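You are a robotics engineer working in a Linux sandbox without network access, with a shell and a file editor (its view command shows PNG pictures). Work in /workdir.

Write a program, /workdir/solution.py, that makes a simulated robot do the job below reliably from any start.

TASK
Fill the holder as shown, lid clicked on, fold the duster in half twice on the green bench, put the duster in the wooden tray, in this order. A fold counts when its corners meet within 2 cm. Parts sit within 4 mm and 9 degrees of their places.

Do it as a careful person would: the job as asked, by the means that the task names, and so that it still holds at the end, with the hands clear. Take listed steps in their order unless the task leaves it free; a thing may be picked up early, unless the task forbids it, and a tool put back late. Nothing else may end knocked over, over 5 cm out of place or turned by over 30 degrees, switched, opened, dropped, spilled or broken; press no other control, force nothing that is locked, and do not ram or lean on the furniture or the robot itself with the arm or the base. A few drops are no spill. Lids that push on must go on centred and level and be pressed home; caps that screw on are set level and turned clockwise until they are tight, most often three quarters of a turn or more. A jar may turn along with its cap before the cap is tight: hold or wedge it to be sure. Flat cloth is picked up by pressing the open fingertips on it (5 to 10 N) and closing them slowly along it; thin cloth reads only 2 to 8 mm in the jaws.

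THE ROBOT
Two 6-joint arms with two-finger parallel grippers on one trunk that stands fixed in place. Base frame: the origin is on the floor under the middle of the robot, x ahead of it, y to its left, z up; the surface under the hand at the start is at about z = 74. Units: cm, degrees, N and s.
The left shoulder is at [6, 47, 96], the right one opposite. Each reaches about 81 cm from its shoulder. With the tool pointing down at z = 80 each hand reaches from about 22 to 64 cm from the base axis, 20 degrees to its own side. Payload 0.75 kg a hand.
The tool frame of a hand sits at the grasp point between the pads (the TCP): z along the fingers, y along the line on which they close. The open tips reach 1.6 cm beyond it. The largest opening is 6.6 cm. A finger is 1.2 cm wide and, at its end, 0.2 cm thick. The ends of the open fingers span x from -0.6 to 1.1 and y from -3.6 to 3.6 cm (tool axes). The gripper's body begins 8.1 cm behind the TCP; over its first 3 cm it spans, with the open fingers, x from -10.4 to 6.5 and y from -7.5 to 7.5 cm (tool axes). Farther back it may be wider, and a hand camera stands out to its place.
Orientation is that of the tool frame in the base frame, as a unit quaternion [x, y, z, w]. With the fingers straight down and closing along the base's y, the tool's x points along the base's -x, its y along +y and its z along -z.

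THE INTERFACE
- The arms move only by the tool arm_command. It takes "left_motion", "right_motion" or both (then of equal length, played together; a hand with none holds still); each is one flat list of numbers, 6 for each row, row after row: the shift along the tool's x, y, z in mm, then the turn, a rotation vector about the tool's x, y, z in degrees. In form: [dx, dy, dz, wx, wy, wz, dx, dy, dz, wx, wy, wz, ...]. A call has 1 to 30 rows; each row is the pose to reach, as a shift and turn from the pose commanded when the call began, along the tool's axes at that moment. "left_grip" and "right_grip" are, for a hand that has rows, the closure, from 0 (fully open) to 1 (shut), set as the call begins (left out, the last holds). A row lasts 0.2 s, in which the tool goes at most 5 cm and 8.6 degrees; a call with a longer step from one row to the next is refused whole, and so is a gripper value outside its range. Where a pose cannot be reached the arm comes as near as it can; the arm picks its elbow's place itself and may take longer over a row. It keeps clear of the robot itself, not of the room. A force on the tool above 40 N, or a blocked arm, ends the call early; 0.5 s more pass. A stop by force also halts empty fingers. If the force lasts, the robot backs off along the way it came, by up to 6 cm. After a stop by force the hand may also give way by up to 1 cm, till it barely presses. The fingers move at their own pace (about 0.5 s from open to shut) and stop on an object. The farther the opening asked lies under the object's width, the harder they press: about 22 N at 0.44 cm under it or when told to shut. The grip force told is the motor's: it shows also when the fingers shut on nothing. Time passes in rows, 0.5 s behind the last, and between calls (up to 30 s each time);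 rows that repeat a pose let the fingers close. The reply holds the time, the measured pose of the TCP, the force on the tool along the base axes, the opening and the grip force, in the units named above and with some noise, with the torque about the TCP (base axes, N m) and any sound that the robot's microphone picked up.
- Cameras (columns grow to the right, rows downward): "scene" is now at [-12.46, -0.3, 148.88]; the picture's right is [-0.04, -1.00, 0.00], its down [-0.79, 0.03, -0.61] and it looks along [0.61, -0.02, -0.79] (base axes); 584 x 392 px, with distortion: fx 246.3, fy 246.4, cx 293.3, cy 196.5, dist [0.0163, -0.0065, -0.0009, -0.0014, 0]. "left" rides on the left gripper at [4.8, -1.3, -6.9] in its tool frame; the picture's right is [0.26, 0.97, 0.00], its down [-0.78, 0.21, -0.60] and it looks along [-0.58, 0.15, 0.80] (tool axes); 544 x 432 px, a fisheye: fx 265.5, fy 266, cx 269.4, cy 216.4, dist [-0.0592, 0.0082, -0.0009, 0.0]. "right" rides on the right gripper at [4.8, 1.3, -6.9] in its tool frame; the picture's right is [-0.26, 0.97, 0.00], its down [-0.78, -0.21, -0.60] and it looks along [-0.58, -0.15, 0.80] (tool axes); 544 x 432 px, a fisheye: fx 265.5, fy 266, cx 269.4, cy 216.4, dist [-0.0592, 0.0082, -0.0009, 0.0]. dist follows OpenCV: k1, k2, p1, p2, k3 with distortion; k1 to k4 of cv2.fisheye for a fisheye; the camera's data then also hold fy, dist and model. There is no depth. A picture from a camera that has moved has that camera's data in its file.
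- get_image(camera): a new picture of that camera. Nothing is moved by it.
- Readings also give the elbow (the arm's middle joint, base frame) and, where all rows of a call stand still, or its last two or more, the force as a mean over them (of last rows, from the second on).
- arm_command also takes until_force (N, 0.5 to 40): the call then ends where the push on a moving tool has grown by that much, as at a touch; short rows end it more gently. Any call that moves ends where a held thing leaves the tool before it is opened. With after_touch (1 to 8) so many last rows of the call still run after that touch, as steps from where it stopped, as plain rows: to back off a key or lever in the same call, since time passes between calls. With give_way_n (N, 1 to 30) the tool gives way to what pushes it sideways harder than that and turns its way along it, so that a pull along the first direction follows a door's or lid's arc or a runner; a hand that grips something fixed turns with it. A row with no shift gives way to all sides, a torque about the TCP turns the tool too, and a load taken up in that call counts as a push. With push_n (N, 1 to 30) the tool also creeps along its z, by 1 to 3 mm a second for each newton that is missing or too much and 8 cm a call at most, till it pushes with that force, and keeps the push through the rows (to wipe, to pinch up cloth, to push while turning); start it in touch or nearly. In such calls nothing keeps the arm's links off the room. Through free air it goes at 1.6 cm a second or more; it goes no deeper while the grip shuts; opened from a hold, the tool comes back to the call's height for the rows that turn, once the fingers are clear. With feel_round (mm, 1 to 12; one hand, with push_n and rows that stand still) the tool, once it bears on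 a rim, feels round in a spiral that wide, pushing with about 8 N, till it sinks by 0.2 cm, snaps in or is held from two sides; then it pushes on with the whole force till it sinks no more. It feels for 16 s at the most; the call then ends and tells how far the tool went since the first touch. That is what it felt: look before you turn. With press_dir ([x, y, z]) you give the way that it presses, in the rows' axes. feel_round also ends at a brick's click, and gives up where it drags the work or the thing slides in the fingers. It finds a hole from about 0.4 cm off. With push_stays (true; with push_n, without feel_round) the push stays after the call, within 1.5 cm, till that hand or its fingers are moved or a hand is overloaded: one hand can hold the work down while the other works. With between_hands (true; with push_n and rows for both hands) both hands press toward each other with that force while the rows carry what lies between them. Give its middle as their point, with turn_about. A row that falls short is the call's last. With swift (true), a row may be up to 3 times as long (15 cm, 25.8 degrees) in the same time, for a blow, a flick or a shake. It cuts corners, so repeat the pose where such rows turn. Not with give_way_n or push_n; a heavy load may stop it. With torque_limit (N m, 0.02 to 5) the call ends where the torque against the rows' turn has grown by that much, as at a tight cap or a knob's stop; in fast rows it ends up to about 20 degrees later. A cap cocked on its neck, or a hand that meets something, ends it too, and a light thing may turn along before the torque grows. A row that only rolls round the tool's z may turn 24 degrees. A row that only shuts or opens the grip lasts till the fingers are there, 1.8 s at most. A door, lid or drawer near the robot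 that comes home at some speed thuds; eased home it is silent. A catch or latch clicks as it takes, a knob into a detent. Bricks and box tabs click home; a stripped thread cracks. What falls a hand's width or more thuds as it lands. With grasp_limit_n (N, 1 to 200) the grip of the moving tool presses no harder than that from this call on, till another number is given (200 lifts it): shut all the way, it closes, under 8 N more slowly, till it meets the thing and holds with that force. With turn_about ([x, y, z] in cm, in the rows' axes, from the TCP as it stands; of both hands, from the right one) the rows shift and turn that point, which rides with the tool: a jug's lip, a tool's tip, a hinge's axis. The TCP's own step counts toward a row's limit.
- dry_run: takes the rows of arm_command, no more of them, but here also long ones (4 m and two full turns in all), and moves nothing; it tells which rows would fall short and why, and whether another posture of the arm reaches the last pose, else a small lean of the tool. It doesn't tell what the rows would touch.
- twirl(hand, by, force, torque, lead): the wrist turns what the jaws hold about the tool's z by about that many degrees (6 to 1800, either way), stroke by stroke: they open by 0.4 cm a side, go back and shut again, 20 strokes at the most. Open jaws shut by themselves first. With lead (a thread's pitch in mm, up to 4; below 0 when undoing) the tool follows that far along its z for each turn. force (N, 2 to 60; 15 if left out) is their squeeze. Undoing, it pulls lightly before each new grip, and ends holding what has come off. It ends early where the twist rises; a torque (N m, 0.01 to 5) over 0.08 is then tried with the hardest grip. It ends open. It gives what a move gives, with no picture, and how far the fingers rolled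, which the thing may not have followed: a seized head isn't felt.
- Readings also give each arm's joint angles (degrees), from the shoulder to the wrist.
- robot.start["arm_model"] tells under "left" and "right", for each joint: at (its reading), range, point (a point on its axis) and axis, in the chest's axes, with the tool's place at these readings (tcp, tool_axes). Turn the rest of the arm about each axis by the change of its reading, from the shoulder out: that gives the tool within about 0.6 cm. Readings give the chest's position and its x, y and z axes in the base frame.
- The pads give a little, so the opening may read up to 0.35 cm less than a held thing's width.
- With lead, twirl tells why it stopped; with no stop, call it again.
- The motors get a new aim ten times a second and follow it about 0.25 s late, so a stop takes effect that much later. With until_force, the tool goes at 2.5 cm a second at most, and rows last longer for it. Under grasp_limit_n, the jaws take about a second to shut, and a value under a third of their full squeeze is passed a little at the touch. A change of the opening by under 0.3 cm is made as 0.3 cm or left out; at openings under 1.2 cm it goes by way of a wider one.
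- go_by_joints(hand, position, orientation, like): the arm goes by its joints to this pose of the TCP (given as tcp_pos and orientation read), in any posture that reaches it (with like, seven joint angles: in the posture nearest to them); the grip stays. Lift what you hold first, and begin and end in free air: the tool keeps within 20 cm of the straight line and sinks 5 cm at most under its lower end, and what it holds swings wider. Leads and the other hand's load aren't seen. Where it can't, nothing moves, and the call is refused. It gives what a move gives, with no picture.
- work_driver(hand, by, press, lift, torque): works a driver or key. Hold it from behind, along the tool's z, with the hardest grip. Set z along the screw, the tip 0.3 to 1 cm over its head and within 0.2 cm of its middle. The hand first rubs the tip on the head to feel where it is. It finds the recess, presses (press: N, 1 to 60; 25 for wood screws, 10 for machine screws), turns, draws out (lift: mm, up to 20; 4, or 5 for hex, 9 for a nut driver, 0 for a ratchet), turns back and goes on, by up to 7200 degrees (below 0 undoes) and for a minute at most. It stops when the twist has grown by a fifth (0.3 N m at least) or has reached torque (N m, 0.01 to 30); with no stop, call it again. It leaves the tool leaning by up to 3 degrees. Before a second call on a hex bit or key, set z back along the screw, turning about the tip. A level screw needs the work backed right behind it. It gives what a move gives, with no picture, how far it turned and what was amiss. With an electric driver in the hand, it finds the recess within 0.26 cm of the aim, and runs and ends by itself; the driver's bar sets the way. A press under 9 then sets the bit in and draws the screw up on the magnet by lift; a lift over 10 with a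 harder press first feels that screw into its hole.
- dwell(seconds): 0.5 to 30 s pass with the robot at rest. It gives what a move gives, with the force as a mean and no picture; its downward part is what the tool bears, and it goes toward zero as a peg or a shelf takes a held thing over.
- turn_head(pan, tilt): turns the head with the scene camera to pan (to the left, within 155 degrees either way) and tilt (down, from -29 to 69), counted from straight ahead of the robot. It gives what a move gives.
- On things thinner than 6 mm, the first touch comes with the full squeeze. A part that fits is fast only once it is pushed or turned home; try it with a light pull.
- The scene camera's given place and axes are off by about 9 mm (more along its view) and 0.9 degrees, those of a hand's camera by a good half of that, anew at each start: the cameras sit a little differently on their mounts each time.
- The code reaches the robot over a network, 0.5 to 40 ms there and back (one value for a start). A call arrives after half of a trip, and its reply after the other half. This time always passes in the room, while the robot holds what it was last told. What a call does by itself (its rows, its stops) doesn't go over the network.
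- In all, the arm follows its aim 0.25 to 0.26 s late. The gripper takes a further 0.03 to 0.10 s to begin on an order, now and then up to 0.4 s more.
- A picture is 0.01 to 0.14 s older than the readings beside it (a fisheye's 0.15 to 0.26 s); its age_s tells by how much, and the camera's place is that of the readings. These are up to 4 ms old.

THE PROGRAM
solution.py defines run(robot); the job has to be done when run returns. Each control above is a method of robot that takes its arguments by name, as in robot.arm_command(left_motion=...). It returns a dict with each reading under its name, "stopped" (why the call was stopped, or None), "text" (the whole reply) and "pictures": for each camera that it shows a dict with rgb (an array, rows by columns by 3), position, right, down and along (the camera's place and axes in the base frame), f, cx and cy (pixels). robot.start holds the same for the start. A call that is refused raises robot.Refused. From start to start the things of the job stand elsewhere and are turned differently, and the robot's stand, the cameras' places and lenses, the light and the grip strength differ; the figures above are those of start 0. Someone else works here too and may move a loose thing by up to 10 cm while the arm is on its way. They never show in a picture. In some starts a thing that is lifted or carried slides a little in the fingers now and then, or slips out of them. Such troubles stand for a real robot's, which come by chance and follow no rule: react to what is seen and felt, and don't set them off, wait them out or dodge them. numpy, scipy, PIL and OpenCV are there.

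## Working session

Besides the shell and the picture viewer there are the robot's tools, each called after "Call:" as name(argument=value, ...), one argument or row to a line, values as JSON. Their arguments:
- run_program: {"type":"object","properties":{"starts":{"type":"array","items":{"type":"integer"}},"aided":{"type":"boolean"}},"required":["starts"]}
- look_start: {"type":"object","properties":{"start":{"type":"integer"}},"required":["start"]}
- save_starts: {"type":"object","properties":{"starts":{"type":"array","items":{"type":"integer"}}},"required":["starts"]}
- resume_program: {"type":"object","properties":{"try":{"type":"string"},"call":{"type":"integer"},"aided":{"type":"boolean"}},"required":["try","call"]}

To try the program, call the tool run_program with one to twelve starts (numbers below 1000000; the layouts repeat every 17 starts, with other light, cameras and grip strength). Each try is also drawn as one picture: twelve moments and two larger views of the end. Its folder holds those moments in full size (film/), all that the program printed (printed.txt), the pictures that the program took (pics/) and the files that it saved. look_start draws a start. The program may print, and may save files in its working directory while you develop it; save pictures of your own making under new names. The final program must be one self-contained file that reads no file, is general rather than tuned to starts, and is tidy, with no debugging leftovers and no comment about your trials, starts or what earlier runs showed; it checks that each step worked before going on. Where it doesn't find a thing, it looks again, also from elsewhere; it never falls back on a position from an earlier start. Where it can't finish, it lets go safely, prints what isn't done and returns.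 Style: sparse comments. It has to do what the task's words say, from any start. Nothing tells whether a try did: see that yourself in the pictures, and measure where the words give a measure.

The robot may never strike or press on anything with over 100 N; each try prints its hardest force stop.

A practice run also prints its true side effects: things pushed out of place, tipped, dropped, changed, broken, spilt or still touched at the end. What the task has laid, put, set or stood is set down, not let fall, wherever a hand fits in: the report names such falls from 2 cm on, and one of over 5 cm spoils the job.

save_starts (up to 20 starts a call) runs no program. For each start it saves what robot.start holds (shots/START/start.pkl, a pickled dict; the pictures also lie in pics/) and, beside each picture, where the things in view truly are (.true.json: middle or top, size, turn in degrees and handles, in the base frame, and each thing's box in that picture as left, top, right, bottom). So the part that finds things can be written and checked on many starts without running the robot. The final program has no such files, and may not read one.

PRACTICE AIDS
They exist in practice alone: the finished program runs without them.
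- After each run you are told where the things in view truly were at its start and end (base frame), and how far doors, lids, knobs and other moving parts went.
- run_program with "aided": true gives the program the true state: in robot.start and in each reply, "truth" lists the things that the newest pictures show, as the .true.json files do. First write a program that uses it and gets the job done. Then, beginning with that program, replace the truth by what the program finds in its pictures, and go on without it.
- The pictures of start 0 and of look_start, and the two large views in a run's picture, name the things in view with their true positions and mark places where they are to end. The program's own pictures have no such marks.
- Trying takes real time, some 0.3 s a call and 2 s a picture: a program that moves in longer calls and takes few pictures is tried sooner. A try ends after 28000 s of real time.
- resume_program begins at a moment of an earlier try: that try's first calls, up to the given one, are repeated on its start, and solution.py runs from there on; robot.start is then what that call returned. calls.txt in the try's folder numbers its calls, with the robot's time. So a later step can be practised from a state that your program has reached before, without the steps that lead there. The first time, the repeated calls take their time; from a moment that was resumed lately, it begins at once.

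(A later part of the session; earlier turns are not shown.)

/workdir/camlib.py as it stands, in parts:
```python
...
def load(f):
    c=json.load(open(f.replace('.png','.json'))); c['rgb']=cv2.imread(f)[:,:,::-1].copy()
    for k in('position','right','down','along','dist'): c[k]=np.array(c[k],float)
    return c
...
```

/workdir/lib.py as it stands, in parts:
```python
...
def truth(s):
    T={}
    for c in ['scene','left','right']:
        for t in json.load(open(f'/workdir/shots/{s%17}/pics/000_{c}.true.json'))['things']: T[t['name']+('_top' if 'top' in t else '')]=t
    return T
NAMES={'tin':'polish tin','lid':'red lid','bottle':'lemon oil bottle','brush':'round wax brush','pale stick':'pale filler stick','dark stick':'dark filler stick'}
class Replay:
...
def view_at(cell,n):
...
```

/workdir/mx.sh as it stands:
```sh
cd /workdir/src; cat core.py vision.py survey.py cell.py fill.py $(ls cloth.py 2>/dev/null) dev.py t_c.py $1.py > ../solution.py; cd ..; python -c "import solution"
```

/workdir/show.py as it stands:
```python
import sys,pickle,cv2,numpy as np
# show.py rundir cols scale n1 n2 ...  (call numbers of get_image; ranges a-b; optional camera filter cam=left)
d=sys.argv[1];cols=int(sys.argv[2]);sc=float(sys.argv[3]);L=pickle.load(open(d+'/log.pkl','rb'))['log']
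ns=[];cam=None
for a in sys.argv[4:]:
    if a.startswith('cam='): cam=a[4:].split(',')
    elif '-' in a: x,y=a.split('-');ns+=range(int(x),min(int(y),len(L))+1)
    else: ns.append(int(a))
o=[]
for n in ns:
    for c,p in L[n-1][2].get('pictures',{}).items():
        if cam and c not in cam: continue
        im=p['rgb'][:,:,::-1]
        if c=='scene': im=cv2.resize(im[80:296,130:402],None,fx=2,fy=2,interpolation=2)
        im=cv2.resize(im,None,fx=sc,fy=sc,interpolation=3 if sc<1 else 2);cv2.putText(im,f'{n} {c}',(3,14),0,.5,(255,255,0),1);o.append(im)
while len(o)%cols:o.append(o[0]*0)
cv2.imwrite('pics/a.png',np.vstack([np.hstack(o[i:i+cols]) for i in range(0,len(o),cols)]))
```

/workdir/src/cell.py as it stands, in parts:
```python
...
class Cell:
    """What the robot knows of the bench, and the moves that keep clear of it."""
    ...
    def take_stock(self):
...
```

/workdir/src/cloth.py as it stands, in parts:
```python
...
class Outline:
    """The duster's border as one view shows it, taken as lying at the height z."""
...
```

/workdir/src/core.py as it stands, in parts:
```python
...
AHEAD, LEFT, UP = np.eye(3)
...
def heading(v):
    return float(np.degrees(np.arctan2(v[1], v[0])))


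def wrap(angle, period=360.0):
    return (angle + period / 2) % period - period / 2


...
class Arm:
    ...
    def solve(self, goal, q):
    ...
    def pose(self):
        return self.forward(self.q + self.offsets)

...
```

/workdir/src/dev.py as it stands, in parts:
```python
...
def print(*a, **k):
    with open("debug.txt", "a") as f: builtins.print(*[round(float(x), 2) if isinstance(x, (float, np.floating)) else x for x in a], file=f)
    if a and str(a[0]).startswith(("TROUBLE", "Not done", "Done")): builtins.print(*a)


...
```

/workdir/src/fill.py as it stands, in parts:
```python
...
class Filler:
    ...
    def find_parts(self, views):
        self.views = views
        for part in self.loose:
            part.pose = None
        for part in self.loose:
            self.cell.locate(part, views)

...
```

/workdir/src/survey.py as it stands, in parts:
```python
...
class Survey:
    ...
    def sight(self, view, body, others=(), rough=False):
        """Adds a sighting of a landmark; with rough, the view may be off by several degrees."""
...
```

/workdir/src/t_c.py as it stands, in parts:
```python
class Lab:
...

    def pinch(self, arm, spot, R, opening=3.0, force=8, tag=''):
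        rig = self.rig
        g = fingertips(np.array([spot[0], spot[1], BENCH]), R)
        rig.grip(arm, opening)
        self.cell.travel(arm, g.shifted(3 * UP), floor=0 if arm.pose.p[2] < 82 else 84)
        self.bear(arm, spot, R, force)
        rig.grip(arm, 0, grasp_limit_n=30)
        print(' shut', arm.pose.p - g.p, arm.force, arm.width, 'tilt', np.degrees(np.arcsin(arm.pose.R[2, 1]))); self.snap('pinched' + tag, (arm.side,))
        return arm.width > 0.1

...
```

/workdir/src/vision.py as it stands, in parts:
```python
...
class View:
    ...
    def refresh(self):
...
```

Call:
run_program(
  starts=[18,19,21,23,25,26,27,28,30,31,32,33],
)

```text
start 18: the program ran to its end; ended at 105 s after 38 calls; force stops 0; side effects: none; picture: runs/024_start18/film.png
truly, at the start (base frame, cm): polish tin middle [43.2, 41.5, 76.1], turned 173.0 degrees; lemon oil bottle middle [53.6, 24.0, 78.7], turned 21.0 degrees; round wax brush middle [43.6, 18.5, 79.6], turned 106.0 degrees; pale filler stick middle [43.3, 31.1, 77.1], turned -120.0 degrees; dark filler stick middle [36.4, 28.2, 77.1], turned -25.0 degrees; red lid middle [35.8, 20.1, 74.6], turned -146.0 degrees; duster middle [55.4, -4.8, 74.0], its own corners [[37.5, 12.7, 74.1], [38.3, -21.7, 74.1], [72.5, -21.5, 74.1], [71.6, 12.8, 74.1]], 100% lying open; green bench top [70.0, -8.0, 74.0], turned -90.0 degrees; wooden tray top [57.9, -45.8, 74.5], turned -88.0 degrees
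truly, at the end (base frame, cm): polish tin middle [43.2, 41.5, 76.1], turned 173.0 degrees; lemon oil bottle middle [53.6, 24.0, 78.7], turned 21.0 degrees; round wax brush middle [43.6, 18.5, 79.6], turned 106.0 degrees; pale filler stick middle [43.3, 31.1, 77.1], turned -120.0 degrees; dark filler stick middle [36.4, 28.2, 77.1], turned -25.0 degrees; red lid middle [35.8, 20.1, 74.6], turned -146.0 degrees; duster middle [55.4, -4.8, 74.0], its own corners [[37.5, 12.7, 74.1], [38.3, -21.7, 74.1], [72.5, -21.5, 74.1], [71.6, 12.8, 74.1]], 100% lying open; green bench top [70.0, -8.0, 74.0], turned -90.0 degrees; wooden tray top [57.9, -45.8, 74.5], turned -88.0 degrees; wooden tray middle [57.9, -45.8, 75.5], turned -88.0 degrees

start 19: the program ran to its end; ended at 104 s after 40 calls; force stops 0; side effects: none; picture: runs/024_start19/film.png
truly, at the start (base frame, cm): polish tin middle [53.2, 21.0, 76.1], turned 99.0 degrees; lemon oil bottle middle [38.3, 22.6, 78.7], turned 89.0 degrees; round wax brush middle [40.6, 45.1, 79.6], turned -74.0 degrees; pale filler stick middle [47.9, 21.5, 77.1], turned 169.0 degrees; dark filler stick middle [48.9, 38.5, 77.1], turned 12.0 degrees; red lid middle [37.9, 31.0, 74.6], turned 60.0 degrees; duster middle [56.7, -9.5, 74.0], its own corners [[38.9, 8.1, 74.1], [39.5, -26.3, 74.1], [73.6, -26.3, 74.1], [73.1, 8.0, 74.1]], 100% lying open; green bench top [70.0, -8.0, 74.0], turned -90.0 degrees; wooden tray top [47.2, -46.2, 74.5], turned -80.0 degrees; leaflet middle [85.9, 28.8, 87.3], turned -77.0 degrees
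truly, at the end (base frame, cm): polish tin middle [53.2, 21.0, 76.1], turned 99.0 degrees; lemon oil bottle middle [38.3, 22.6, 78.7], turned 89.0 degrees; round wax brush middle [40.6, 45.1, 79.6], turned -74.0 degrees; pale filler stick middle [47.9, 21.5, 77.1], turned 169.0 degrees; dark filler stick middle [48.9, 38.5, 77.1], turned 12.0 degrees; red lid middle [37.9, 31.0, 74.6], turned 60.0 degrees; duster middle [56.7, -9.5, 74.0], its own corners [[38.9, 8.1, 74.1], [39.5, -26.3, 74.1], [73.6, -26.3, 74.1], [73.1, 8.0, 74.1]], 100% lying open; green bench top [70.0, -8.0, 74.0], turned -90.0 degrees; wooden tray top [47.2, -46.2, 74.5], turned -80.0 degrees; wooden tray middle [47.2, -46.2, 75.5], turned -80.0 degrees

start 21: the program ran to its end; ended at 103 s after 39 calls; force stops 0; side effects: none; picture: runs/024_start21/film.png
truly, at the start (base frame, cm): polish tin middle [45.1, 20.2, 76.1], turned 174.0 degrees; lemon oil bottle middle [28.3, 36.7, 78.7], turned 114.0 degrees; round wax brush middle [55.0, 48.4, 79.6], turned 48.0 degrees; pale filler stick middle [42.3, 38.7, 77.1], turned -110.0 degrees; dark filler stick middle [47.3, 27.7, 77.1], turned 65.0 degrees; red lid middle [36.2, 23.6, 74.6], turned 104.0 degrees; duster middle [43.7, -6.0, 74.0], its own corners [[26.7, 12.4, 74.1], [25.7, -22.0, 74.1], [59.9, -23.6, 74.1], [60.7, 10.7, 74.1]], 100% lying open; green bench top [65.0, -3.0, 74.0], turned -90.0 degrees; wooden tray top [55.1, -39.1, 74.5], turned -94.0 degrees; leaflet middle [82.2, 36.4, 87.3], turned -107.0 degrees
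truly, at the end (base frame, cm): polish tin middle [45.1, 20.2, 76.1], turned 174.0 degrees; lemon oil bottle middle [28.3, 36.7, 78.7], turned 114.0 degrees; round wax brush middle [55.0, 48.4, 79.6], turned 48.0 degrees; pale filler stick middle [42.3, 38.7, 77.1], turned -110.0 degrees; dark filler stick middle [47.3, 27.7, 77.1], turned 65.0 degrees; red lid middle [36.2, 23.6, 74.6], turned 104.0 degrees; duster middle [43.7, -6.0, 74.0], its own corners [[26.7, 12.4, 74.1], [25.7, -22.0, 74.1], [59.9, -23.6, 74.1], [60.7, 10.7, 74.1]], 100% lying open; green bench top [65.0, -3.0, 74.0], turned -90.0 degrees; wooden tray top [55.1, -39.1, 74.5], turned -94.0 degrees; wooden tray middle [55.1, -39.1, 75.5], turned -94.0 degrees

start 23: the program ran to its end; ended at 103 s after 39 calls; force stops 0; side effects: none; picture: runs/024_start23/film.png
truly, at the start (base frame, cm): polish tin middle [36.8, 20.0, 76.1], turned -139.0 degrees; lemon oil bottle middle [41.0, 50.0, 78.7], turned -65.0 degrees; round wax brush middle [36.8, 40.2, 79.6], turned -2.0 degrees; pale filler stick middle [35.2, 29.8, 77.1], turned 56.0 degrees; dark filler stick middle [26.9, 17.9, 77.1], turned 130.0 degrees; red lid middle [44.6, 35.4, 74.6], turned -28.0 degrees; duster middle [49.3, -4.4, 74.0], its own corners [[32.7, 14.3, 74.1], [31.0, -20.0, 74.1], [65.1, -22.3, 74.1], [66.8, 12.0, 74.1]], 100% lying open; green bench top [65.0, -3.0, 74.0], turned -90.0 degrees; wooden tray top [52.8, -41.4, 74.5], turned -63.0 degrees
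truly, at the end (base frame, cm): polish tin middle [36.8, 20.0, 76.1], turned -139.0 degrees; lemon oil bottle middle [41.0, 50.0, 78.7], turned -65.0 degrees; round wax brush middle [36.8, 40.2, 79.6], turned -2.0 degrees; pale filler stick middle [35.2, 29.8, 77.1], turned 56.0 degrees; dark filler stick middle [26.9, 17.9, 77.1], turned 130.0 degrees; red lid middle [44.6, 35.4, 74.6], turned -28.0 degrees; duster middle [49.3, -4.4, 74.0], its own corners [[32.7, 14.3, 74.1], [31.0, -20.0, 74.1], [65.1, -22.3, 74.1], [66.8, 12.0, 74.1]], 100% lying open; green bench top [65.0, -3.0, 74.0], turned -90.0 degrees; wooden tray top [52.8, -41.4, 74.5], turned -63.0 degrees; wooden tray middle [52.8, -41.4, 75.5], turned -63.0 degrees

start 25: the program ran to its end; ended at 103 s after 39 calls; force stops 0; side effects: none; picture: runs/024_start25/film.png
truly, at the start (base frame, cm): polish tin middle [40.7, 20.7, 76.1], turned -104.0 degrees; lemon oil bottle middle [41.3, 39.5, 78.7], turned -97.0 degrees; round wax brush middle [49.6, 29.5, 79.6], turned 103.0 degrees; pale filler stick middle [37.8, 32.3, 77.1], turned 117.0 degrees; dark filler stick middle [56.9, 46.0, 77.1], turned -82.0 degrees; red lid middle [29.5, 40.2, 74.6], turned 76.0 degrees; duster middle [47.6, -4.9, 74.0], its own corners [[30.5, 13.4, 74.1], [29.7, -20.9, 74.1], [63.8, -22.4, 74.1], [64.6, 11.9, 74.1]], 100% lying open; green bench top [65.0, -3.0, 74.0], turned -90.0 degrees; wooden tray top [55.9, -43.3, 74.5], turned -63.0 degrees
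truly, at the end (base frame, cm): polish tin middle [40.7, 20.7, 76.1], turned -104.0 degrees; lemon oil bottle middle [41.3, 39.5, 78.7], turned -97.0 degrees; round wax brush middle [49.6, 29.5, 79.6], turned 103.0 degrees; pale filler stick middle [37.8, 32.3, 77.1], turned 117.0 degrees; dark filler stick middle [56.9, 46.0, 77.1], turned -82.0 degrees; red lid middle [29.5, 40.2, 74.6], turned 76.0 degrees; duster middle [47.6, -4.9, 74.0], its own corners [[30.5, 13.4, 74.1], [29.7, -20.9, 74.1], [63.8, -22.4, 74.1], [64.6, 11.9, 74.1]], 100% lying open; green bench top [65.0, -3.0, 74.0], turned -90.0 degrees; wooden tray top [55.9, -43.3, 74.5], turned -63.0 degrees; wooden tray middle [55.9, -43.3, 75.5], turned -63.0 degrees

start 26: the program ran to its end; ended at 102 s after 39 calls; force stops 0; side effects: none; picture: runs/024_start26/film.png
truly, at the start (base frame, cm): polish tin middle [40.1, 29.4, 76.1], turned 36.0 degrees; lemon oil bottle middle [41.5, 17.8, 78.7], turned 180.0 degrees; round wax brush middle [41.0, 39.8, 79.6], turned -85.0 degrees; pale filler stick middle [32.5, 30.5, 77.1], turned -55.0 degrees; dark filler stick middle [47.7, 43.1, 77.1], turned 42.0 degrees; red lid middle [41.7, 47.8, 74.6], turned 80.0 degrees; duster middle [44.3, -3.4, 74.0], its own corners [[25.5, 13.2, 74.1], [28.0, -21.1, 74.1], [62.2, -19.3, 74.1], [59.7, 15.0, 74.1]], 100% lying open; green bench top [65.0, -3.0, 74.0], turned -90.0 degrees; wooden tray top [55.9, -44.1, 74.5], turned -75.0 degrees
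truly, at the end (base frame, cm): polish tin middle [40.1, 29.4, 76.1], turned 36.0 degrees; lemon oil bottle middle [41.5, 17.8, 78.7], turned 180.0 degrees; round wax brush middle [41.0, 39.8, 79.6], turned -85.0 degrees; pale filler stick middle [32.5, 30.5, 77.1], turned -55.0 degrees; dark filler stick middle [47.7, 43.1, 77.1], turned 42.0 degrees; red lid middle [41.7, 47.8, 74.6], turned 80.0 degrees; duster middle [44.3, -3.4, 74.0], its own corners [[25.5, 13.2, 74.1], [28.0, -21.1, 74.1], [62.2, -19.3, 74.1], [59.7, 15.0, 74.1]], 100% lying open; green bench top [65.0, -3.0, 74.0], turned -90.0 degrees; wooden tray top [55.9, -44.1, 74.5], turned -75.0 degrees; wooden tray middle [55.9, -44.1, 75.5], turned -75.0 degrees

start 27: the program ran to its end; ended at 107 s after 40 calls; force stops 0; side effects: none; picture: runs/024_start27/film.png
truly, at the start (base frame, cm): polish tin middle [39.9, 10.6, 76.1], turned 103.0 degrees; lemon oil bottle middle [42.5, 20.4, 78.7], turned 161.0 degrees; round wax brush middle [31.6, 20.5, 79.6], turned 103.0 degrees; pale filler stick middle [33.5, 12.0, 77.1], turned -106.0 degrees; dark filler stick middle [31.2, 25.6, 77.1], turned -178.0 degrees; red lid middle [32.7, 31.7, 74.6], turned -170.0 degrees; duster middle [47.2, -11.3, 74.0], its own corners [[31.1, 7.9, 74.1], [28.5, -26.4, 74.1], [62.5, -29.6, 74.1], [65.1, 4.6, 74.1]], 100% lying open; green bench top [65.0, -13.0, 74.0], turned -90.0 degrees; wooden tray top [47.5, -51.8, 74.5], turned -89.0 degrees
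truly, at the end (base frame, cm): polish tin middle [39.9, 10.6, 76.1], turned 103.0 degrees; lemon oil bottle middle [42.5, 20.4, 78.7], turned 161.0 degrees; round wax brush middle [31.6, 20.5, 79.6], turned 103.0 degrees; pale filler stick middle [33.5, 12.0, 77.1], turned -106.0 degrees; dark filler stick middle [31.2, 25.6, 77.1], turned -178.0 degrees; red lid middle [32.7, 31.7, 74.6], turned -170.0 degrees; duster middle [47.2, -11.3, 74.0], its own corners [[31.1, 7.9, 74.1], [28.5, -26.4, 74.1], [62.5, -29.6, 74.1], [65.1, 4.6, 74.1]], 100% lying open; green bench top [65.0, -13.0, 74.0], turned -90.0 degrees; wooden tray top [47.5, -51.8, 74.5], turned -89.0 degrees; wooden tray middle [47.5, -51.8, 75.5], turned -89.0 degrees

start 28: the program ran to its end; ended at 102 s after 39 calls; force stops 0; side effects: none; picture: runs/024_start28/film.png
truly, at the start (base frame, cm): polish tin middle [35.1, 24.8, 76.1], turned 22.0 degrees; lemon oil bottle middle [48.4, 53.8, 78.7], turned 93.0 degrees; round wax brush middle [30.6, 33.6, 79.6], turned 143.0 degrees; pale filler stick middle [44.1, 39.8, 77.1], turned 136.0 degrees; dark filler stick middle [49.9, 26.8, 77.1], turned 64.0 degrees; red lid middle [42.7, 46.4, 74.6], turned 31.0 degrees; duster middle [42.2, 2.1, 74.0], its own corners [[24.9, 20.2, 74.1], [24.5, -14.2, 74.1], [58.6, -15.2, 74.1], [59.1, 19.1, 74.1]], 100% lying open; green bench top [65.0, 2.0, 74.0], turned -90.0 degrees; wooden tray top [51.3, -38.0, 74.5], turned -67.0 degrees; leaflet middle [70.9, 42.9, 87.3], turned -92.0 degrees; wooden tray middle [51.3, -38.0, 75.5], turned -67.0 degrees
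truly, at the end (base frame, cm): polish tin middle [35.1, 24.8, 76.1], turned 22.0 degrees; lemon oil bottle middle [48.4, 53.8, 78.7], turned 93.0 degrees; round wax brush middle [30.6, 33.6, 79.6], turned 143.0 degrees; pale filler stick middle [44.1, 39.8, 77.1], turned 136.0 degrees; dark filler stick middle [49.9, 26.8, 77.1], turned 64.0 degrees; red lid middle [42.7, 46.4, 74.6], turned 31.0 degrees; duster middle [42.2, 2.1, 74.0], its own corners [[24.9, 20.2, 74.1], [24.5, -14.2, 74.1], [58.6, -15.2, 74.1], [59.1, 19.1, 74.1]], 100% lying open; green bench top [65.0, 2.0, 74.0], turned -90.0 degrees; wooden tray top [51.3, -38.0, 74.5], turned -67.0 degrees; wooden tray middle [51.3, -38.0, 75.5], turned -67.0 degrees

start 30: the program ran to its end; ended at 100 s after 39 calls; force stops 0; side effects: none; picture: runs/024_start30/film.png
truly, at the start (base frame, cm): polish tin middle [45.0, 33.1, 76.1], turned -153.0 degrees; lemon oil bottle middle [44.9, 61.2, 78.7], turned 135.0 degrees; round wax brush middle [48.6, 40.9, 79.6], turned -35.0 degrees; pale filler stick middle [49.1, 54.9, 77.1], turned -142.0 degrees; dark filler stick middle [36.3, 27.8, 77.1], turned -67.0 degrees; red lid middle [33.7, 49.2, 74.6], turned 39.0 degrees; duster middle [43.5, 4.9, 74.0], its own corners [[26.9, 23.7, 74.1], [25.1, -10.6, 74.1], [59.2, -13.1, 74.1], [61.0, 21.2, 74.1]], 100% lying open; green bench top [65.0, 7.0, 74.0], turned -90.0 degrees; wooden tray top [48.5, -33.5, 74.5], turned -78.0 degrees; wooden tray middle [48.5, -33.5, 75.5], turned -78.0 degrees
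truly, at the end (base frame, cm): polish tin middle [45.0, 33.1, 76.1], turned -153.0 degrees; lemon oil bottle middle [44.9, 61.2, 78.7], turned 135.0 degrees; round wax brush middle [48.6, 40.9, 79.6], turned -35.0 degrees; pale filler stick middle [49.1, 54.9, 77.1], turned -142.0 degrees; dark filler stick middle [36.3, 27.8, 77.1], turned -67.0 degrees; red lid middle [33.7, 49.2, 74.6], turned 39.0 degrees; duster middle [43.5, 4.9, 74.0], its own corners [[26.9, 23.7, 74.1], [25.1, -10.6, 74.1], [59.2, -13.1, 74.1], [61.0, 21.2, 74.1]], 100% lying open; green bench top [65.0, 7.0, 74.0], turned -90.0 degrees; wooden tray top [48.5, -33.5, 74.5], turned -78.0 degrees; wooden tray middle [48.5, -33.5, 75.5], turned -78.0 degrees

start 31: the program ran to its end; ended at 104 s after 40 calls; force stops 0; side effects: none; picture: runs/024_start31/film.png
truly, at the start (base frame, cm): polish tin middle [42.9, 17.9, 76.1], turned -173.0 degrees; lemon oil bottle middle [39.8, 43.7, 78.7], turned 147.0 degrees; round wax brush middle [44.9, 34.7, 79.6], turned -68.0 degrees; pale filler stick middle [45.1, 24.0, 77.1], turned -115.0 degrees; dark filler stick middle [28.2, 32.3, 77.1], turned -125.0 degrees; red lid middle [37.4, 34.0, 74.6], turned -174.0 degrees; duster middle [47.0, -3.1, 74.0], its own corners [[29.6, 14.9, 74.1], [29.4, -19.5, 74.1], [63.6, -20.3, 74.1], [63.7, 14.0, 74.1]], 100% lying open; green bench top [65.0, -3.0, 74.0], turned -90.0 degrees; wooden tray top [44.2, -36.3, 74.5], turned -78.0 degrees; wooden tray middle [44.2, -36.3, 75.5], turned -78.0 degrees
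truly, at the end (base frame, cm): polish tin middle [42.9, 17.9, 76.1], turned -173.0 degrees; lemon oil bottle middle [39.8, 43.7, 78.7], turned 147.0 degrees; round wax brush middle [44.9, 34.7, 79.6], turned -68.0 degrees; pale filler stick middle [45.1, 24.0, 77.1], turned -115.0 degrees; dark filler stick middle [28.2, 32.3, 77.1], turned -125.0 degrees; red lid middle [37.4, 34.0, 74.6], turned -174.0 degrees; duster middle [47.0, -3.1, 74.0], its own corners [[29.6, 14.9, 74.1], [29.4, -19.5, 74.1], [63.6, -20.3, 74.1], [63.7, 14.0, 74.1]], 100% lying open; green bench top [65.0, -3.0, 74.0], turned -90.0 degrees; wooden tray top [44.2, -36.3, 74.5], turned -78.0 degrees; wooden tray middle [44.2, -36.3, 75.5], turned -78.0 degrees

start 32: the program ran to its end; ended at 105 s after 38 calls; force stops 0; side effects: none; picture: runs/024_start32/film.png
truly, at the start (base frame, cm): polish tin middle [50.6, 19.8, 76.1], turned -44.0 degrees; lemon oil bottle middle [49.5, 37.3, 78.7], turned -25.0 degrees; round wax brush middle [45.6, 43.9, 79.6], turned 40.0 degrees; pale filler stick middle [42.1, 25.2, 77.1], turned -129.0 degrees; dark filler stick middle [47.6, 12.2, 77.1], turned -66.0 degrees; red lid middle [37.2, 17.6, 74.6], turned 103.0 degrees; duster middle [49.2, -9.6, 74.1], its own corners [[32.3, 8.8, 74.1], [31.1, -25.4, 74.1], [64.6, -26.2, 76.4], [66.3, 7.0, 74.1]], 100% lying open; green bench top [70.0, -8.0, 74.0], turned -90.0 degrees; wooden tray top [56.8, -42.1, 74.5], turned -72.0 degrees
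truly, at the end (base frame, cm): polish tin middle [50.6, 19.8, 76.1], turned -44.0 degrees; lemon oil bottle middle [49.5, 37.3, 78.7], turned -25.0 degrees; round wax brush middle [45.6, 43.9, 79.6], turned 40.0 degrees; pale filler stick middle [42.1, 25.2, 77.1], turned -129.0 degrees; dark filler stick middle [47.6, 12.2, 77.1], turned -66.0 degrees; red lid middle [37.2, 17.6, 74.6], turned 103.0 degrees; duster middle [49.2, -9.6, 74.1], its own corners [[32.3, 8.8, 74.1], [31.1, -25.4, 74.1], [64.6, -26.2, 76.4], [66.3, 7.0, 74.1]], 100% lying open; green bench top [70.0, -8.0, 74.0], turned -90.0 degrees; wooden tray top [56.8, -42.1, 74.5], turned -72.0 degrees; wooden tray middle [56.8, -42.1, 75.5], turned -72.0 degrees

start 33: the program ran to its end; ended at 102 s after 38 calls; force stops 0; side effects: none; picture: runs/024_start33/film.png
truly, at the start (base frame, cm): polish tin middle [29.5, 44.4, 76.1], turned -161.0 degrees; lemon oil bottle middle [31.5, 35.6, 78.7], turned 123.0 degrees; round wax brush middle [39.4, 25.9, 79.6], turned -45.0 degrees; pale filler stick middle [62.4, 42.0, 77.1], turned -164.0 degrees; dark filler stick middle [51.9, 11.2, 77.1], turned -22.0 degrees; red lid middle [40.8, 16.4, 74.6], turned -148.0 degrees; duster middle [47.0, -8.1, 74.0], its own corners [[29.6, 9.9, 74.1], [29.4, -24.5, 74.1], [63.6, -25.3, 74.1], [63.7, 9.0, 74.1]], 100% lying open; green bench top [65.0, -8.0, 74.0], turned -90.0 degrees; wooden tray top [50.7, -43.2, 74.5], turned -99.0 degrees
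truly, at the end (base frame, cm): polish tin middle [29.5, 44.4, 76.1], turned -161.0 degrees; lemon oil bottle middle [31.5, 35.6, 78.7], turned 123.0 degrees; round wax brush middle [39.4, 25.9, 79.6], turned -45.0 degrees; pale filler stick middle [62.4, 42.0, 77.1], turned -164.0 degrees; dark filler stick middle [51.9, 11.2, 77.1], turned -22.0 degrees; red lid middle [40.8, 16.4, 74.6], turned -148.0 degrees; duster middle [47.0, -8.1, 74.0], its own corners [[29.6, 9.9, 74.1], [29.4, -24.5, 74.1], [63.6, -25.3, 74.1], [63.7, 9.0, 74.1]], 100% lying open; green bench top [65.0, -8.0, 74.0], turned -90.0 degrees; wooden tray top [50.7, -43.2, 74.5], turned -99.0 degrees; wooden tray middle [50.7, -43.2, 75.5], turned -99.0 degrees
```

```bash
cd /workdir; cat > t25.py <<'E'
import os; os.environ['MODS']='core vision survey cell fill cloth'
from lib import *
import lib,builtins
lib.print=lambda *a,**k:None
from multiprocessing import Pool
def build(d):
    """replays the calibration run with the present code, without planning"""
    r=Replay(d); cell=Cell(r); cell.take_stock(); L,R=cell.rig.arms
    ns=[n+1 for n in range(r.n,len(r.log)) if r.log[n][0]=='get_image']
    rs=[n for n in ns if r.log[n-1][1]['camera']=='right']; ls=[n for n in ns if r.log[n-1][1]['camera']=='left']
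    views={}; sup=[]
    for group,body in ((rs[:6],cell.tray),(ls[:6],cell.holder),(rs[6:],cell.holder),(ls[6:],cell.tray)):
        for i,n in enumerate(group):
            v=views[n]=view_at(cell,n); f=cell.survey.sight(v,body,rough=i<3)
            sup.append(f.support if f else 0)
            if f: cell.survey.solve()
    for v in views.values(): v.refresh()
    return cell,[views[n] for n in ls[:6]],view_at(cell,ns[-1]),sup
def one(d):
    s=int(d.split('start')[1]); T=truth(s); cell,views,head,sup=build(d)
    b=T['green bench_top']['top']; t=T.get('wooden tray_top') or T.get('wooden tray')
    out='%d holder %s %.2f'%(s,cell.holder.pose.p[:2]-[b[0]-10,b[1]+34],wrap(heading(cell.holder.pose.R[:,0]),180))
    if t: out+=' tray %s'%(cell.tray.pose.p[:2]-(t.get('top') or t['centre'])[:2])
    out+=' sizes %s lost %s'%(cell.survey.sizes.round(0).astype(int),[i for i,x in enumerate(sup) if x==0])
    e=(Outline(head).corners-T['duster']['own_corners'])[:,:2]
    out+=' cloth %s max %.1f'%(e.mean(0),np.abs(e-e.mean(0)).max())
    if 'parts' in sys.argv:
        f=Filler(cell); f.find_parts(views)
        out+='\n     '+' '.join('%s:%s'%(p.name[:4],'NONE' if p.pose is None else '%.1f'%np.linalg.norm(p.pose(p.height/2*UP)-T[NAMES[p.name]]['centre'])) for p in cell.parts if NAMES[p.name] in T)
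    return out
if __name__=='__main__':
    import glob
    with Pool(2) as P:
        for o in P.imap(one,sorted(glob.glob('runs/024_*'))): builtins.print(o)
E
export OMP_NUM_THREADS=1 OPENBLAS_NUM_THREADS=1; time python t25.py parts
```

```text
18 holder [ 0.19 -0.25] -0.23 tray [-0.29 -0.18] sizes [1 1 1 0 1 1 1 1 1 1 1 2 1 1 2 3 2] lost [] cloth [-0.35 -0.2 ] max 0.7
     tin:41.1 lid:0.3 bott:0.3 brus:0.3 dark:0.3 pale:0.3
19 holder [0.17 0.02] -0.13 tray [0.16 0.13] sizes [1 1 1 1 1 1 1 1 1 1 1 1 1 1 2 2 2] lost [] cloth [0.1 0. ] max 1.1
     tin:0.2 lid:0.3 bott:0.2 brus:0.2 dark:0.3 pale:0.2
21 holder [0.02 0.29] 0.29 tray [0.3 0.2] sizes [0 1 1 1 0 1 1 1 1 1 1 1 1 2 1 1 2] lost [] cloth [0.   0.16] max 0.4
     tin:0.3 lid:0.2 bott:0.2 brus:0.4 dark:0.3 pale:0.2
23 holder [0.1  0.23] 0.05 tray [0.06 0.23] sizes [1 1 1 1 1 1 1 1 1 0 1 1 1 1 1 1 1] lost [] cloth [-0.09  0.19] max 0.7
     tin:0.3 lid:0.2 bott:0.2 brus:0.3 dark:0.3 pale:0.3
25 holder [0.04 0.49] 0.59 tray [0.54 0.54] sizes [1 1 1 1 1 1 2 2 1 1 1 1 1 1 4 3 2] lost [] cloth [0.23 0.52] max 0.6
     tin:0.4 lid:0.3 bott:0.3 brus:0.5 dark:0.5 pale:0.3
26 holder [0.05 0.17] 0.37 tray [0.45 0.12] sizes [1 1 1 1 1 1 1 1 1 1 1 1 1 1 3 1 1] lost [] cloth [-0.1  -0.01] max 0.8
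     tin:0.1 lid:0.2 bott:0.2 brus:0.1 dark:0.1 pale:0.1
27 holder [-0.79  0.26] 0.34 tray [-0.28  0.22] sizes [1 1 1 1 1 1 2 1 4 1 1 1 0 1 0 1 1] lost [] cloth [-0.74  0.09] max 0.7
     tin:0.8 lid:0.9 bott:0.8 brus:0.8 dark:0.9 pale:0.7
28 holder [-0.14 -0.06] -0.09 tray [-0.22  0.08] sizes [1 1 2 1 2 2 5 3 0 1 1 1 1 1 4 4 1] lost [] cloth [-0.4   0.09] max 1.2
     tin:0.2 lid:0.2 bott:0.1 brus:0.1 dark:0.2 pale:0.2
30 holder [ 0.62 -0.44] -0.33 tray [ 0.12 -0.5 ] sizes [0 0 1 0 1 1 1 1 1 0 0 1 1 1 1 1 1] lost [] cloth [ 0.2  -0.49] max 0.7
     tin:0.7 lid:0.7 bott:0.9 brus:0.7 dark:0.6 pale:0.8
31 holder [ 0.5  -0.75] -0.66 tray [-0.05 -0.74] sizes [0 1 1 1 1 1 1 1 1 1 1 1 1 1 2 1 1] lost [] cloth [-0.04 -0.84] max 0.7
     tin:0.6 lid:0.7 bott:0.8 brus:0.9 dark:0.7 pale:0.7
32 holder [ 0.55 -0.08] 0.02 tray [ 0.64 -0.08] sizes [0 1 1 0 1 1 1 1 1 1 1 1 1 1 1 1 2] lost [] cloth [ 0.94 -0.61] max 1.1
     tin:0.6 lid:0.6 bott:0.6 brus:0.6 dark:0.5 pale:0.6
33 holder [0.83 0.28] 0.27 tray [0.93 0.25] sizes [0 1 1 0 1 1 1 1 1 1 1 1 0 1 2 3 1] lost [] cloth [0.61 0.29] max 0.5
     tin:NONE lid:0.9 bott:0.9 brus:0.8 dark:0.9 pale:0.8
real	2m50.998s
user	4m56.727s
sys	0m10.380s
```

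```bash
cd /workdir; cat > t26.py <<'E'
from t25 import *
for s in (14,3,22):
    d=f'runs/018_start{s}'; r=Replay(d); cell=Cell(r); cell.take_stock()
    ns=[n+1 for n in range(r.n,len(r.log)) if r.log[n][0]=='get_image']
    rs=[n for n in ns if r.log[n-1][1]['camera']=='right']; ls=[n for n in ns if r.log[n-1][1]['camera']=='left']
    for group,body in ((rs[:6],cell.tray),(ls[:6],cell.holder)):
        for i,n in enumerate(group):
            if cell.survey.sight(view_at(cell,n),body,rough=i<3): cell.survey.solve()
    S=pickle.load(open(f'{d}/state.pkl','rb')); P=lambda p:(p.p,p.R)
    S['x']=cell.survey.x; S['arms']=[(a.offsets,P(a.eye),o[2]) for a,o in zip(cell.rig.arms,S['arms'])]
    S['bodies'][:2]=[P(cell.holder.pose),P(cell.tray.pose)]
    pickle.dump(S,open(f'states/{s}.pkl','wb')); builtins.print(s,cell.survey.sizes.round(0),cell.holder.pose.p,cell.tray.pose.p)
E
python t26.py; sed -i 's/opening=3.0, force=8/opening=4.5, force=7/' src/t_c.py; sh mx.sh e1
```

```text
14 [0. 0. 0. 1. 0. 1. 1. 0. 1. 0. 1. 1. 1. 1.] [55.37 30.22 74.  ] [ 43.94 -37.23  74.  ]
3 [1. 0. 1. 0. 1. 0. 1. 1. 1. 1. 0. 1. 0. 1.] [50.14 36.07 74.  ] [ 47.55 -35.58  74.  ]
22 [0. 1. 1. 1. 1. 1. 0. 1. 1. 1. 1. 0. 0. 1.] [60.28 16.32 74.  ] [ 46.1  -51.06  74.  ]
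```

Call:
resume_program(
  try="runs/018_start14",
  call=249,
  aided=true,
)

```text
start 14: the program ran to its end; ended at 491 s after 46 calls; force stops 0; side effects: none; picture: runs/025_start14/film.png
truly, at the start (base frame, cm): polish tin middle [42.9, 17.9, 76.1], turned -173.0 degrees; lemon oil bottle middle [39.8, 43.7, 78.7], turned 147.0 degrees; round wax brush middle [44.9, 34.7, 79.6], turned -68.0 degrees; pale filler stick middle [45.1, 24.0, 77.1], turned -115.0 degrees; dark filler stick middle [28.2, 32.2, 77.1], turned -125.0 degrees; red lid middle [37.4, 34.0, 74.6], turned -174.0 degrees; duster middle [47.0, -3.1, 74.0], its own corners [[29.7, 14.9, 74.1], [29.4, -19.5, 74.1], [63.5, -20.3, 74.1], [63.8, 14.0, 74.1]], 100% lying open; green bench top [65.0, -3.0, 74.0], turned -90.0 degrees; wooden tray top [44.2, -36.3, 74.5], turned -78.0 degrees
truly, at the end (base frame, cm): polish tin middle [55.1, 38.6, 77.1], turned -123.0 degrees; lemon oil bottle middle [55.1, 31.8, 79.7], turned -164.0 degrees; round wax brush middle [55.0, 26.5, 80.6], turned -23.0 degrees; pale filler stick middle [53.0, 21.6, 78.1], turned -91.0 degrees; dark filler stick middle [57.2, 21.6, 78.1], turned -91.0 degrees; red lid middle [55.1, 38.6, 78.8], turned -138.0 degrees; duster middle [37.6, 1.0, 74.2], its own corners [[45.3, 18.1, 74.1], [42.9, -16.2, 74.1], [47.1, -15.6, 74.1], [45.5, 18.7, 74.2]], 54% lying open; green bench top [65.0, -3.0, 74.0], turned -90.0 degrees; wooden tray top [44.2, -36.3, 74.5], turned -78.0 degrees; wooden tray middle [44.2, -36.3, 75.5], turned -78.0 degrees
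state state.pkl 46
```

```bash
cd /workdir; cat runs/025_start14/debug.txt | cut -c1-200; python show.py runs/025_start14 5 0.55 1-125
```

```text
1 outline [[30.0, 14.0], [29.0, -19.5], [62.8, -21.0], [63.5, 12.5]] 1153.66
1 true [[29.7, 14.9], [29.4, -19.5], [63.5, -20.3], [63.8, 14.0]] 74.2 1.0 w 2.2 6.59
[ 0.  0. -1.] [ 0.  0. -1.] [46.69 10.8  74.  ] [ 45.91 -19.06  74.  ]
   bear [-0.07  0.12  0.14] tilt -0.19 F [0.06 0.07 6.36] trim [0. 0. 0. 0. 0. 0.]
   bear [-0.06  0.13  0.15] tilt -0.19 F [-0.75  0.33  8.76] trim [ 0.    0.    0.   -0.1  -0.13  0.  ]
   bear [-0.02  0.09  0.14] tilt -0.11 F [-0.67  0.63  8.31] trim [ 0.    0.    0.   -0.2  -0.26  0.  ]
 shut [0.05 0.13 0.13] [-0.71  0.62  6.39] 0.23 tilt -0.03
12 pinched [[32.0, 15.9], [29.4, -18.4], [63.5, -19.2], [61.1, 15.1]] 75.6 0.96 w 0.23 6.59
   bear [-0.15 -0.18  0.16] tilt 0.36 F [-0.95 -0.63  6.7 ] trim [0. 0. 0. 0. 0. 0.]
   bear [-0.1  -0.17  0.15] tilt 0.19 F [-2.39 -1.61  8.87] trim [ 0.    0.    0.   -0.15 -0.26  0.  ]
   bear [-0.09 -0.16  0.15] tilt 0.19 F [-3.15 -1.93  9.4 ] trim [ 0.    0.    0.   -0.22 -0.4   0.  ]
   bear [-0.07 -0.16  0.16] tilt 0.19 F [-4.41 -2.52 10.27] trim [ 0.    0.    0.   -0.3  -0.53  0.  ]
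   bear [-0.06 -0.15  0.15] tilt 0.27 F [-4.27 -2.46 10.55] trim [ 0.    0.    0.   -0.38 -0.67  0.  ]
   bear [ 0.13 -0.04  0.16] tilt -0.37 F [-1.29 -1.25 13.11] trim [ 0.    0.    0.   -0.49 -0.87  0.  ]
 shut [0.24 0.12 0.14] [-0.48  0.15  9.59] 0.27 tilt -0.76
24 pinched [[31.7, 14.7], [32.3, -19.7], [62.2, -19.6], [61.2, 14.7]] 75.6 0.91 w 0.23 0.27
25 both [[31.7, 14.7], [32.3, -19.7], [62.2, -19.6], [61.2, 14.7]] 75.6 0.91 w 0.23 0.27
27 up8 [[35.8, 14.9], [35.8, -19.5], [58.1, -19.6], [57.1, 14.7]] 83.4 0.68 w 0.23 0.23
30 up18 [[44.9, 14.6, 76.8], [45.1, -19.4, 78.8], [45.5, -19.7, 76.3], [45.9, 14.5, 77.1]] 93.3 0.12 w 0.23 0.23
32 over [[50.2, 18.6, 76.0], [51.1, -15.2, 78.5], [51.4, -15.7, 75.9], [51.9, 18.4, 76.2]] 92.5 0.13 w 0.23 0.23
35 half [[48.9, 18.6], [47.0, -15.6], [51.4, -15.6], [51.0, 18.7]] 84.4 0.35 w 0.23 0.23
38 laid [[45.3, 18.1], [42.9, -16.2], [47.1, -15.6], [45.4, 18.7, 74.2]] 76.7 0.51 w 0.23 0.23
40 open [[45.3, 18.1], [42.9, -16.2], [47.1, -15.6], [45.5, 18.7, 74.2]] 76.0 0.53 w 3.33 3.33
42 clear [[45.3, 18.1], [42.9, -16.2], [47.1, -15.6], [45.5, 18.7, 74.2]] 76.0 0.54 w 3.33 3.33
45 outline [[30.8, 16.5], [29.5, -15.5], [46.8, -16.0], [45.5, 17.5]] 574.66
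45 true [[45.3, 18.1], [42.9, -16.2], [47.1, -15.6], [45.5, 18.7, 74.2]] 76.0 0.54 w 3.33 3.33
```

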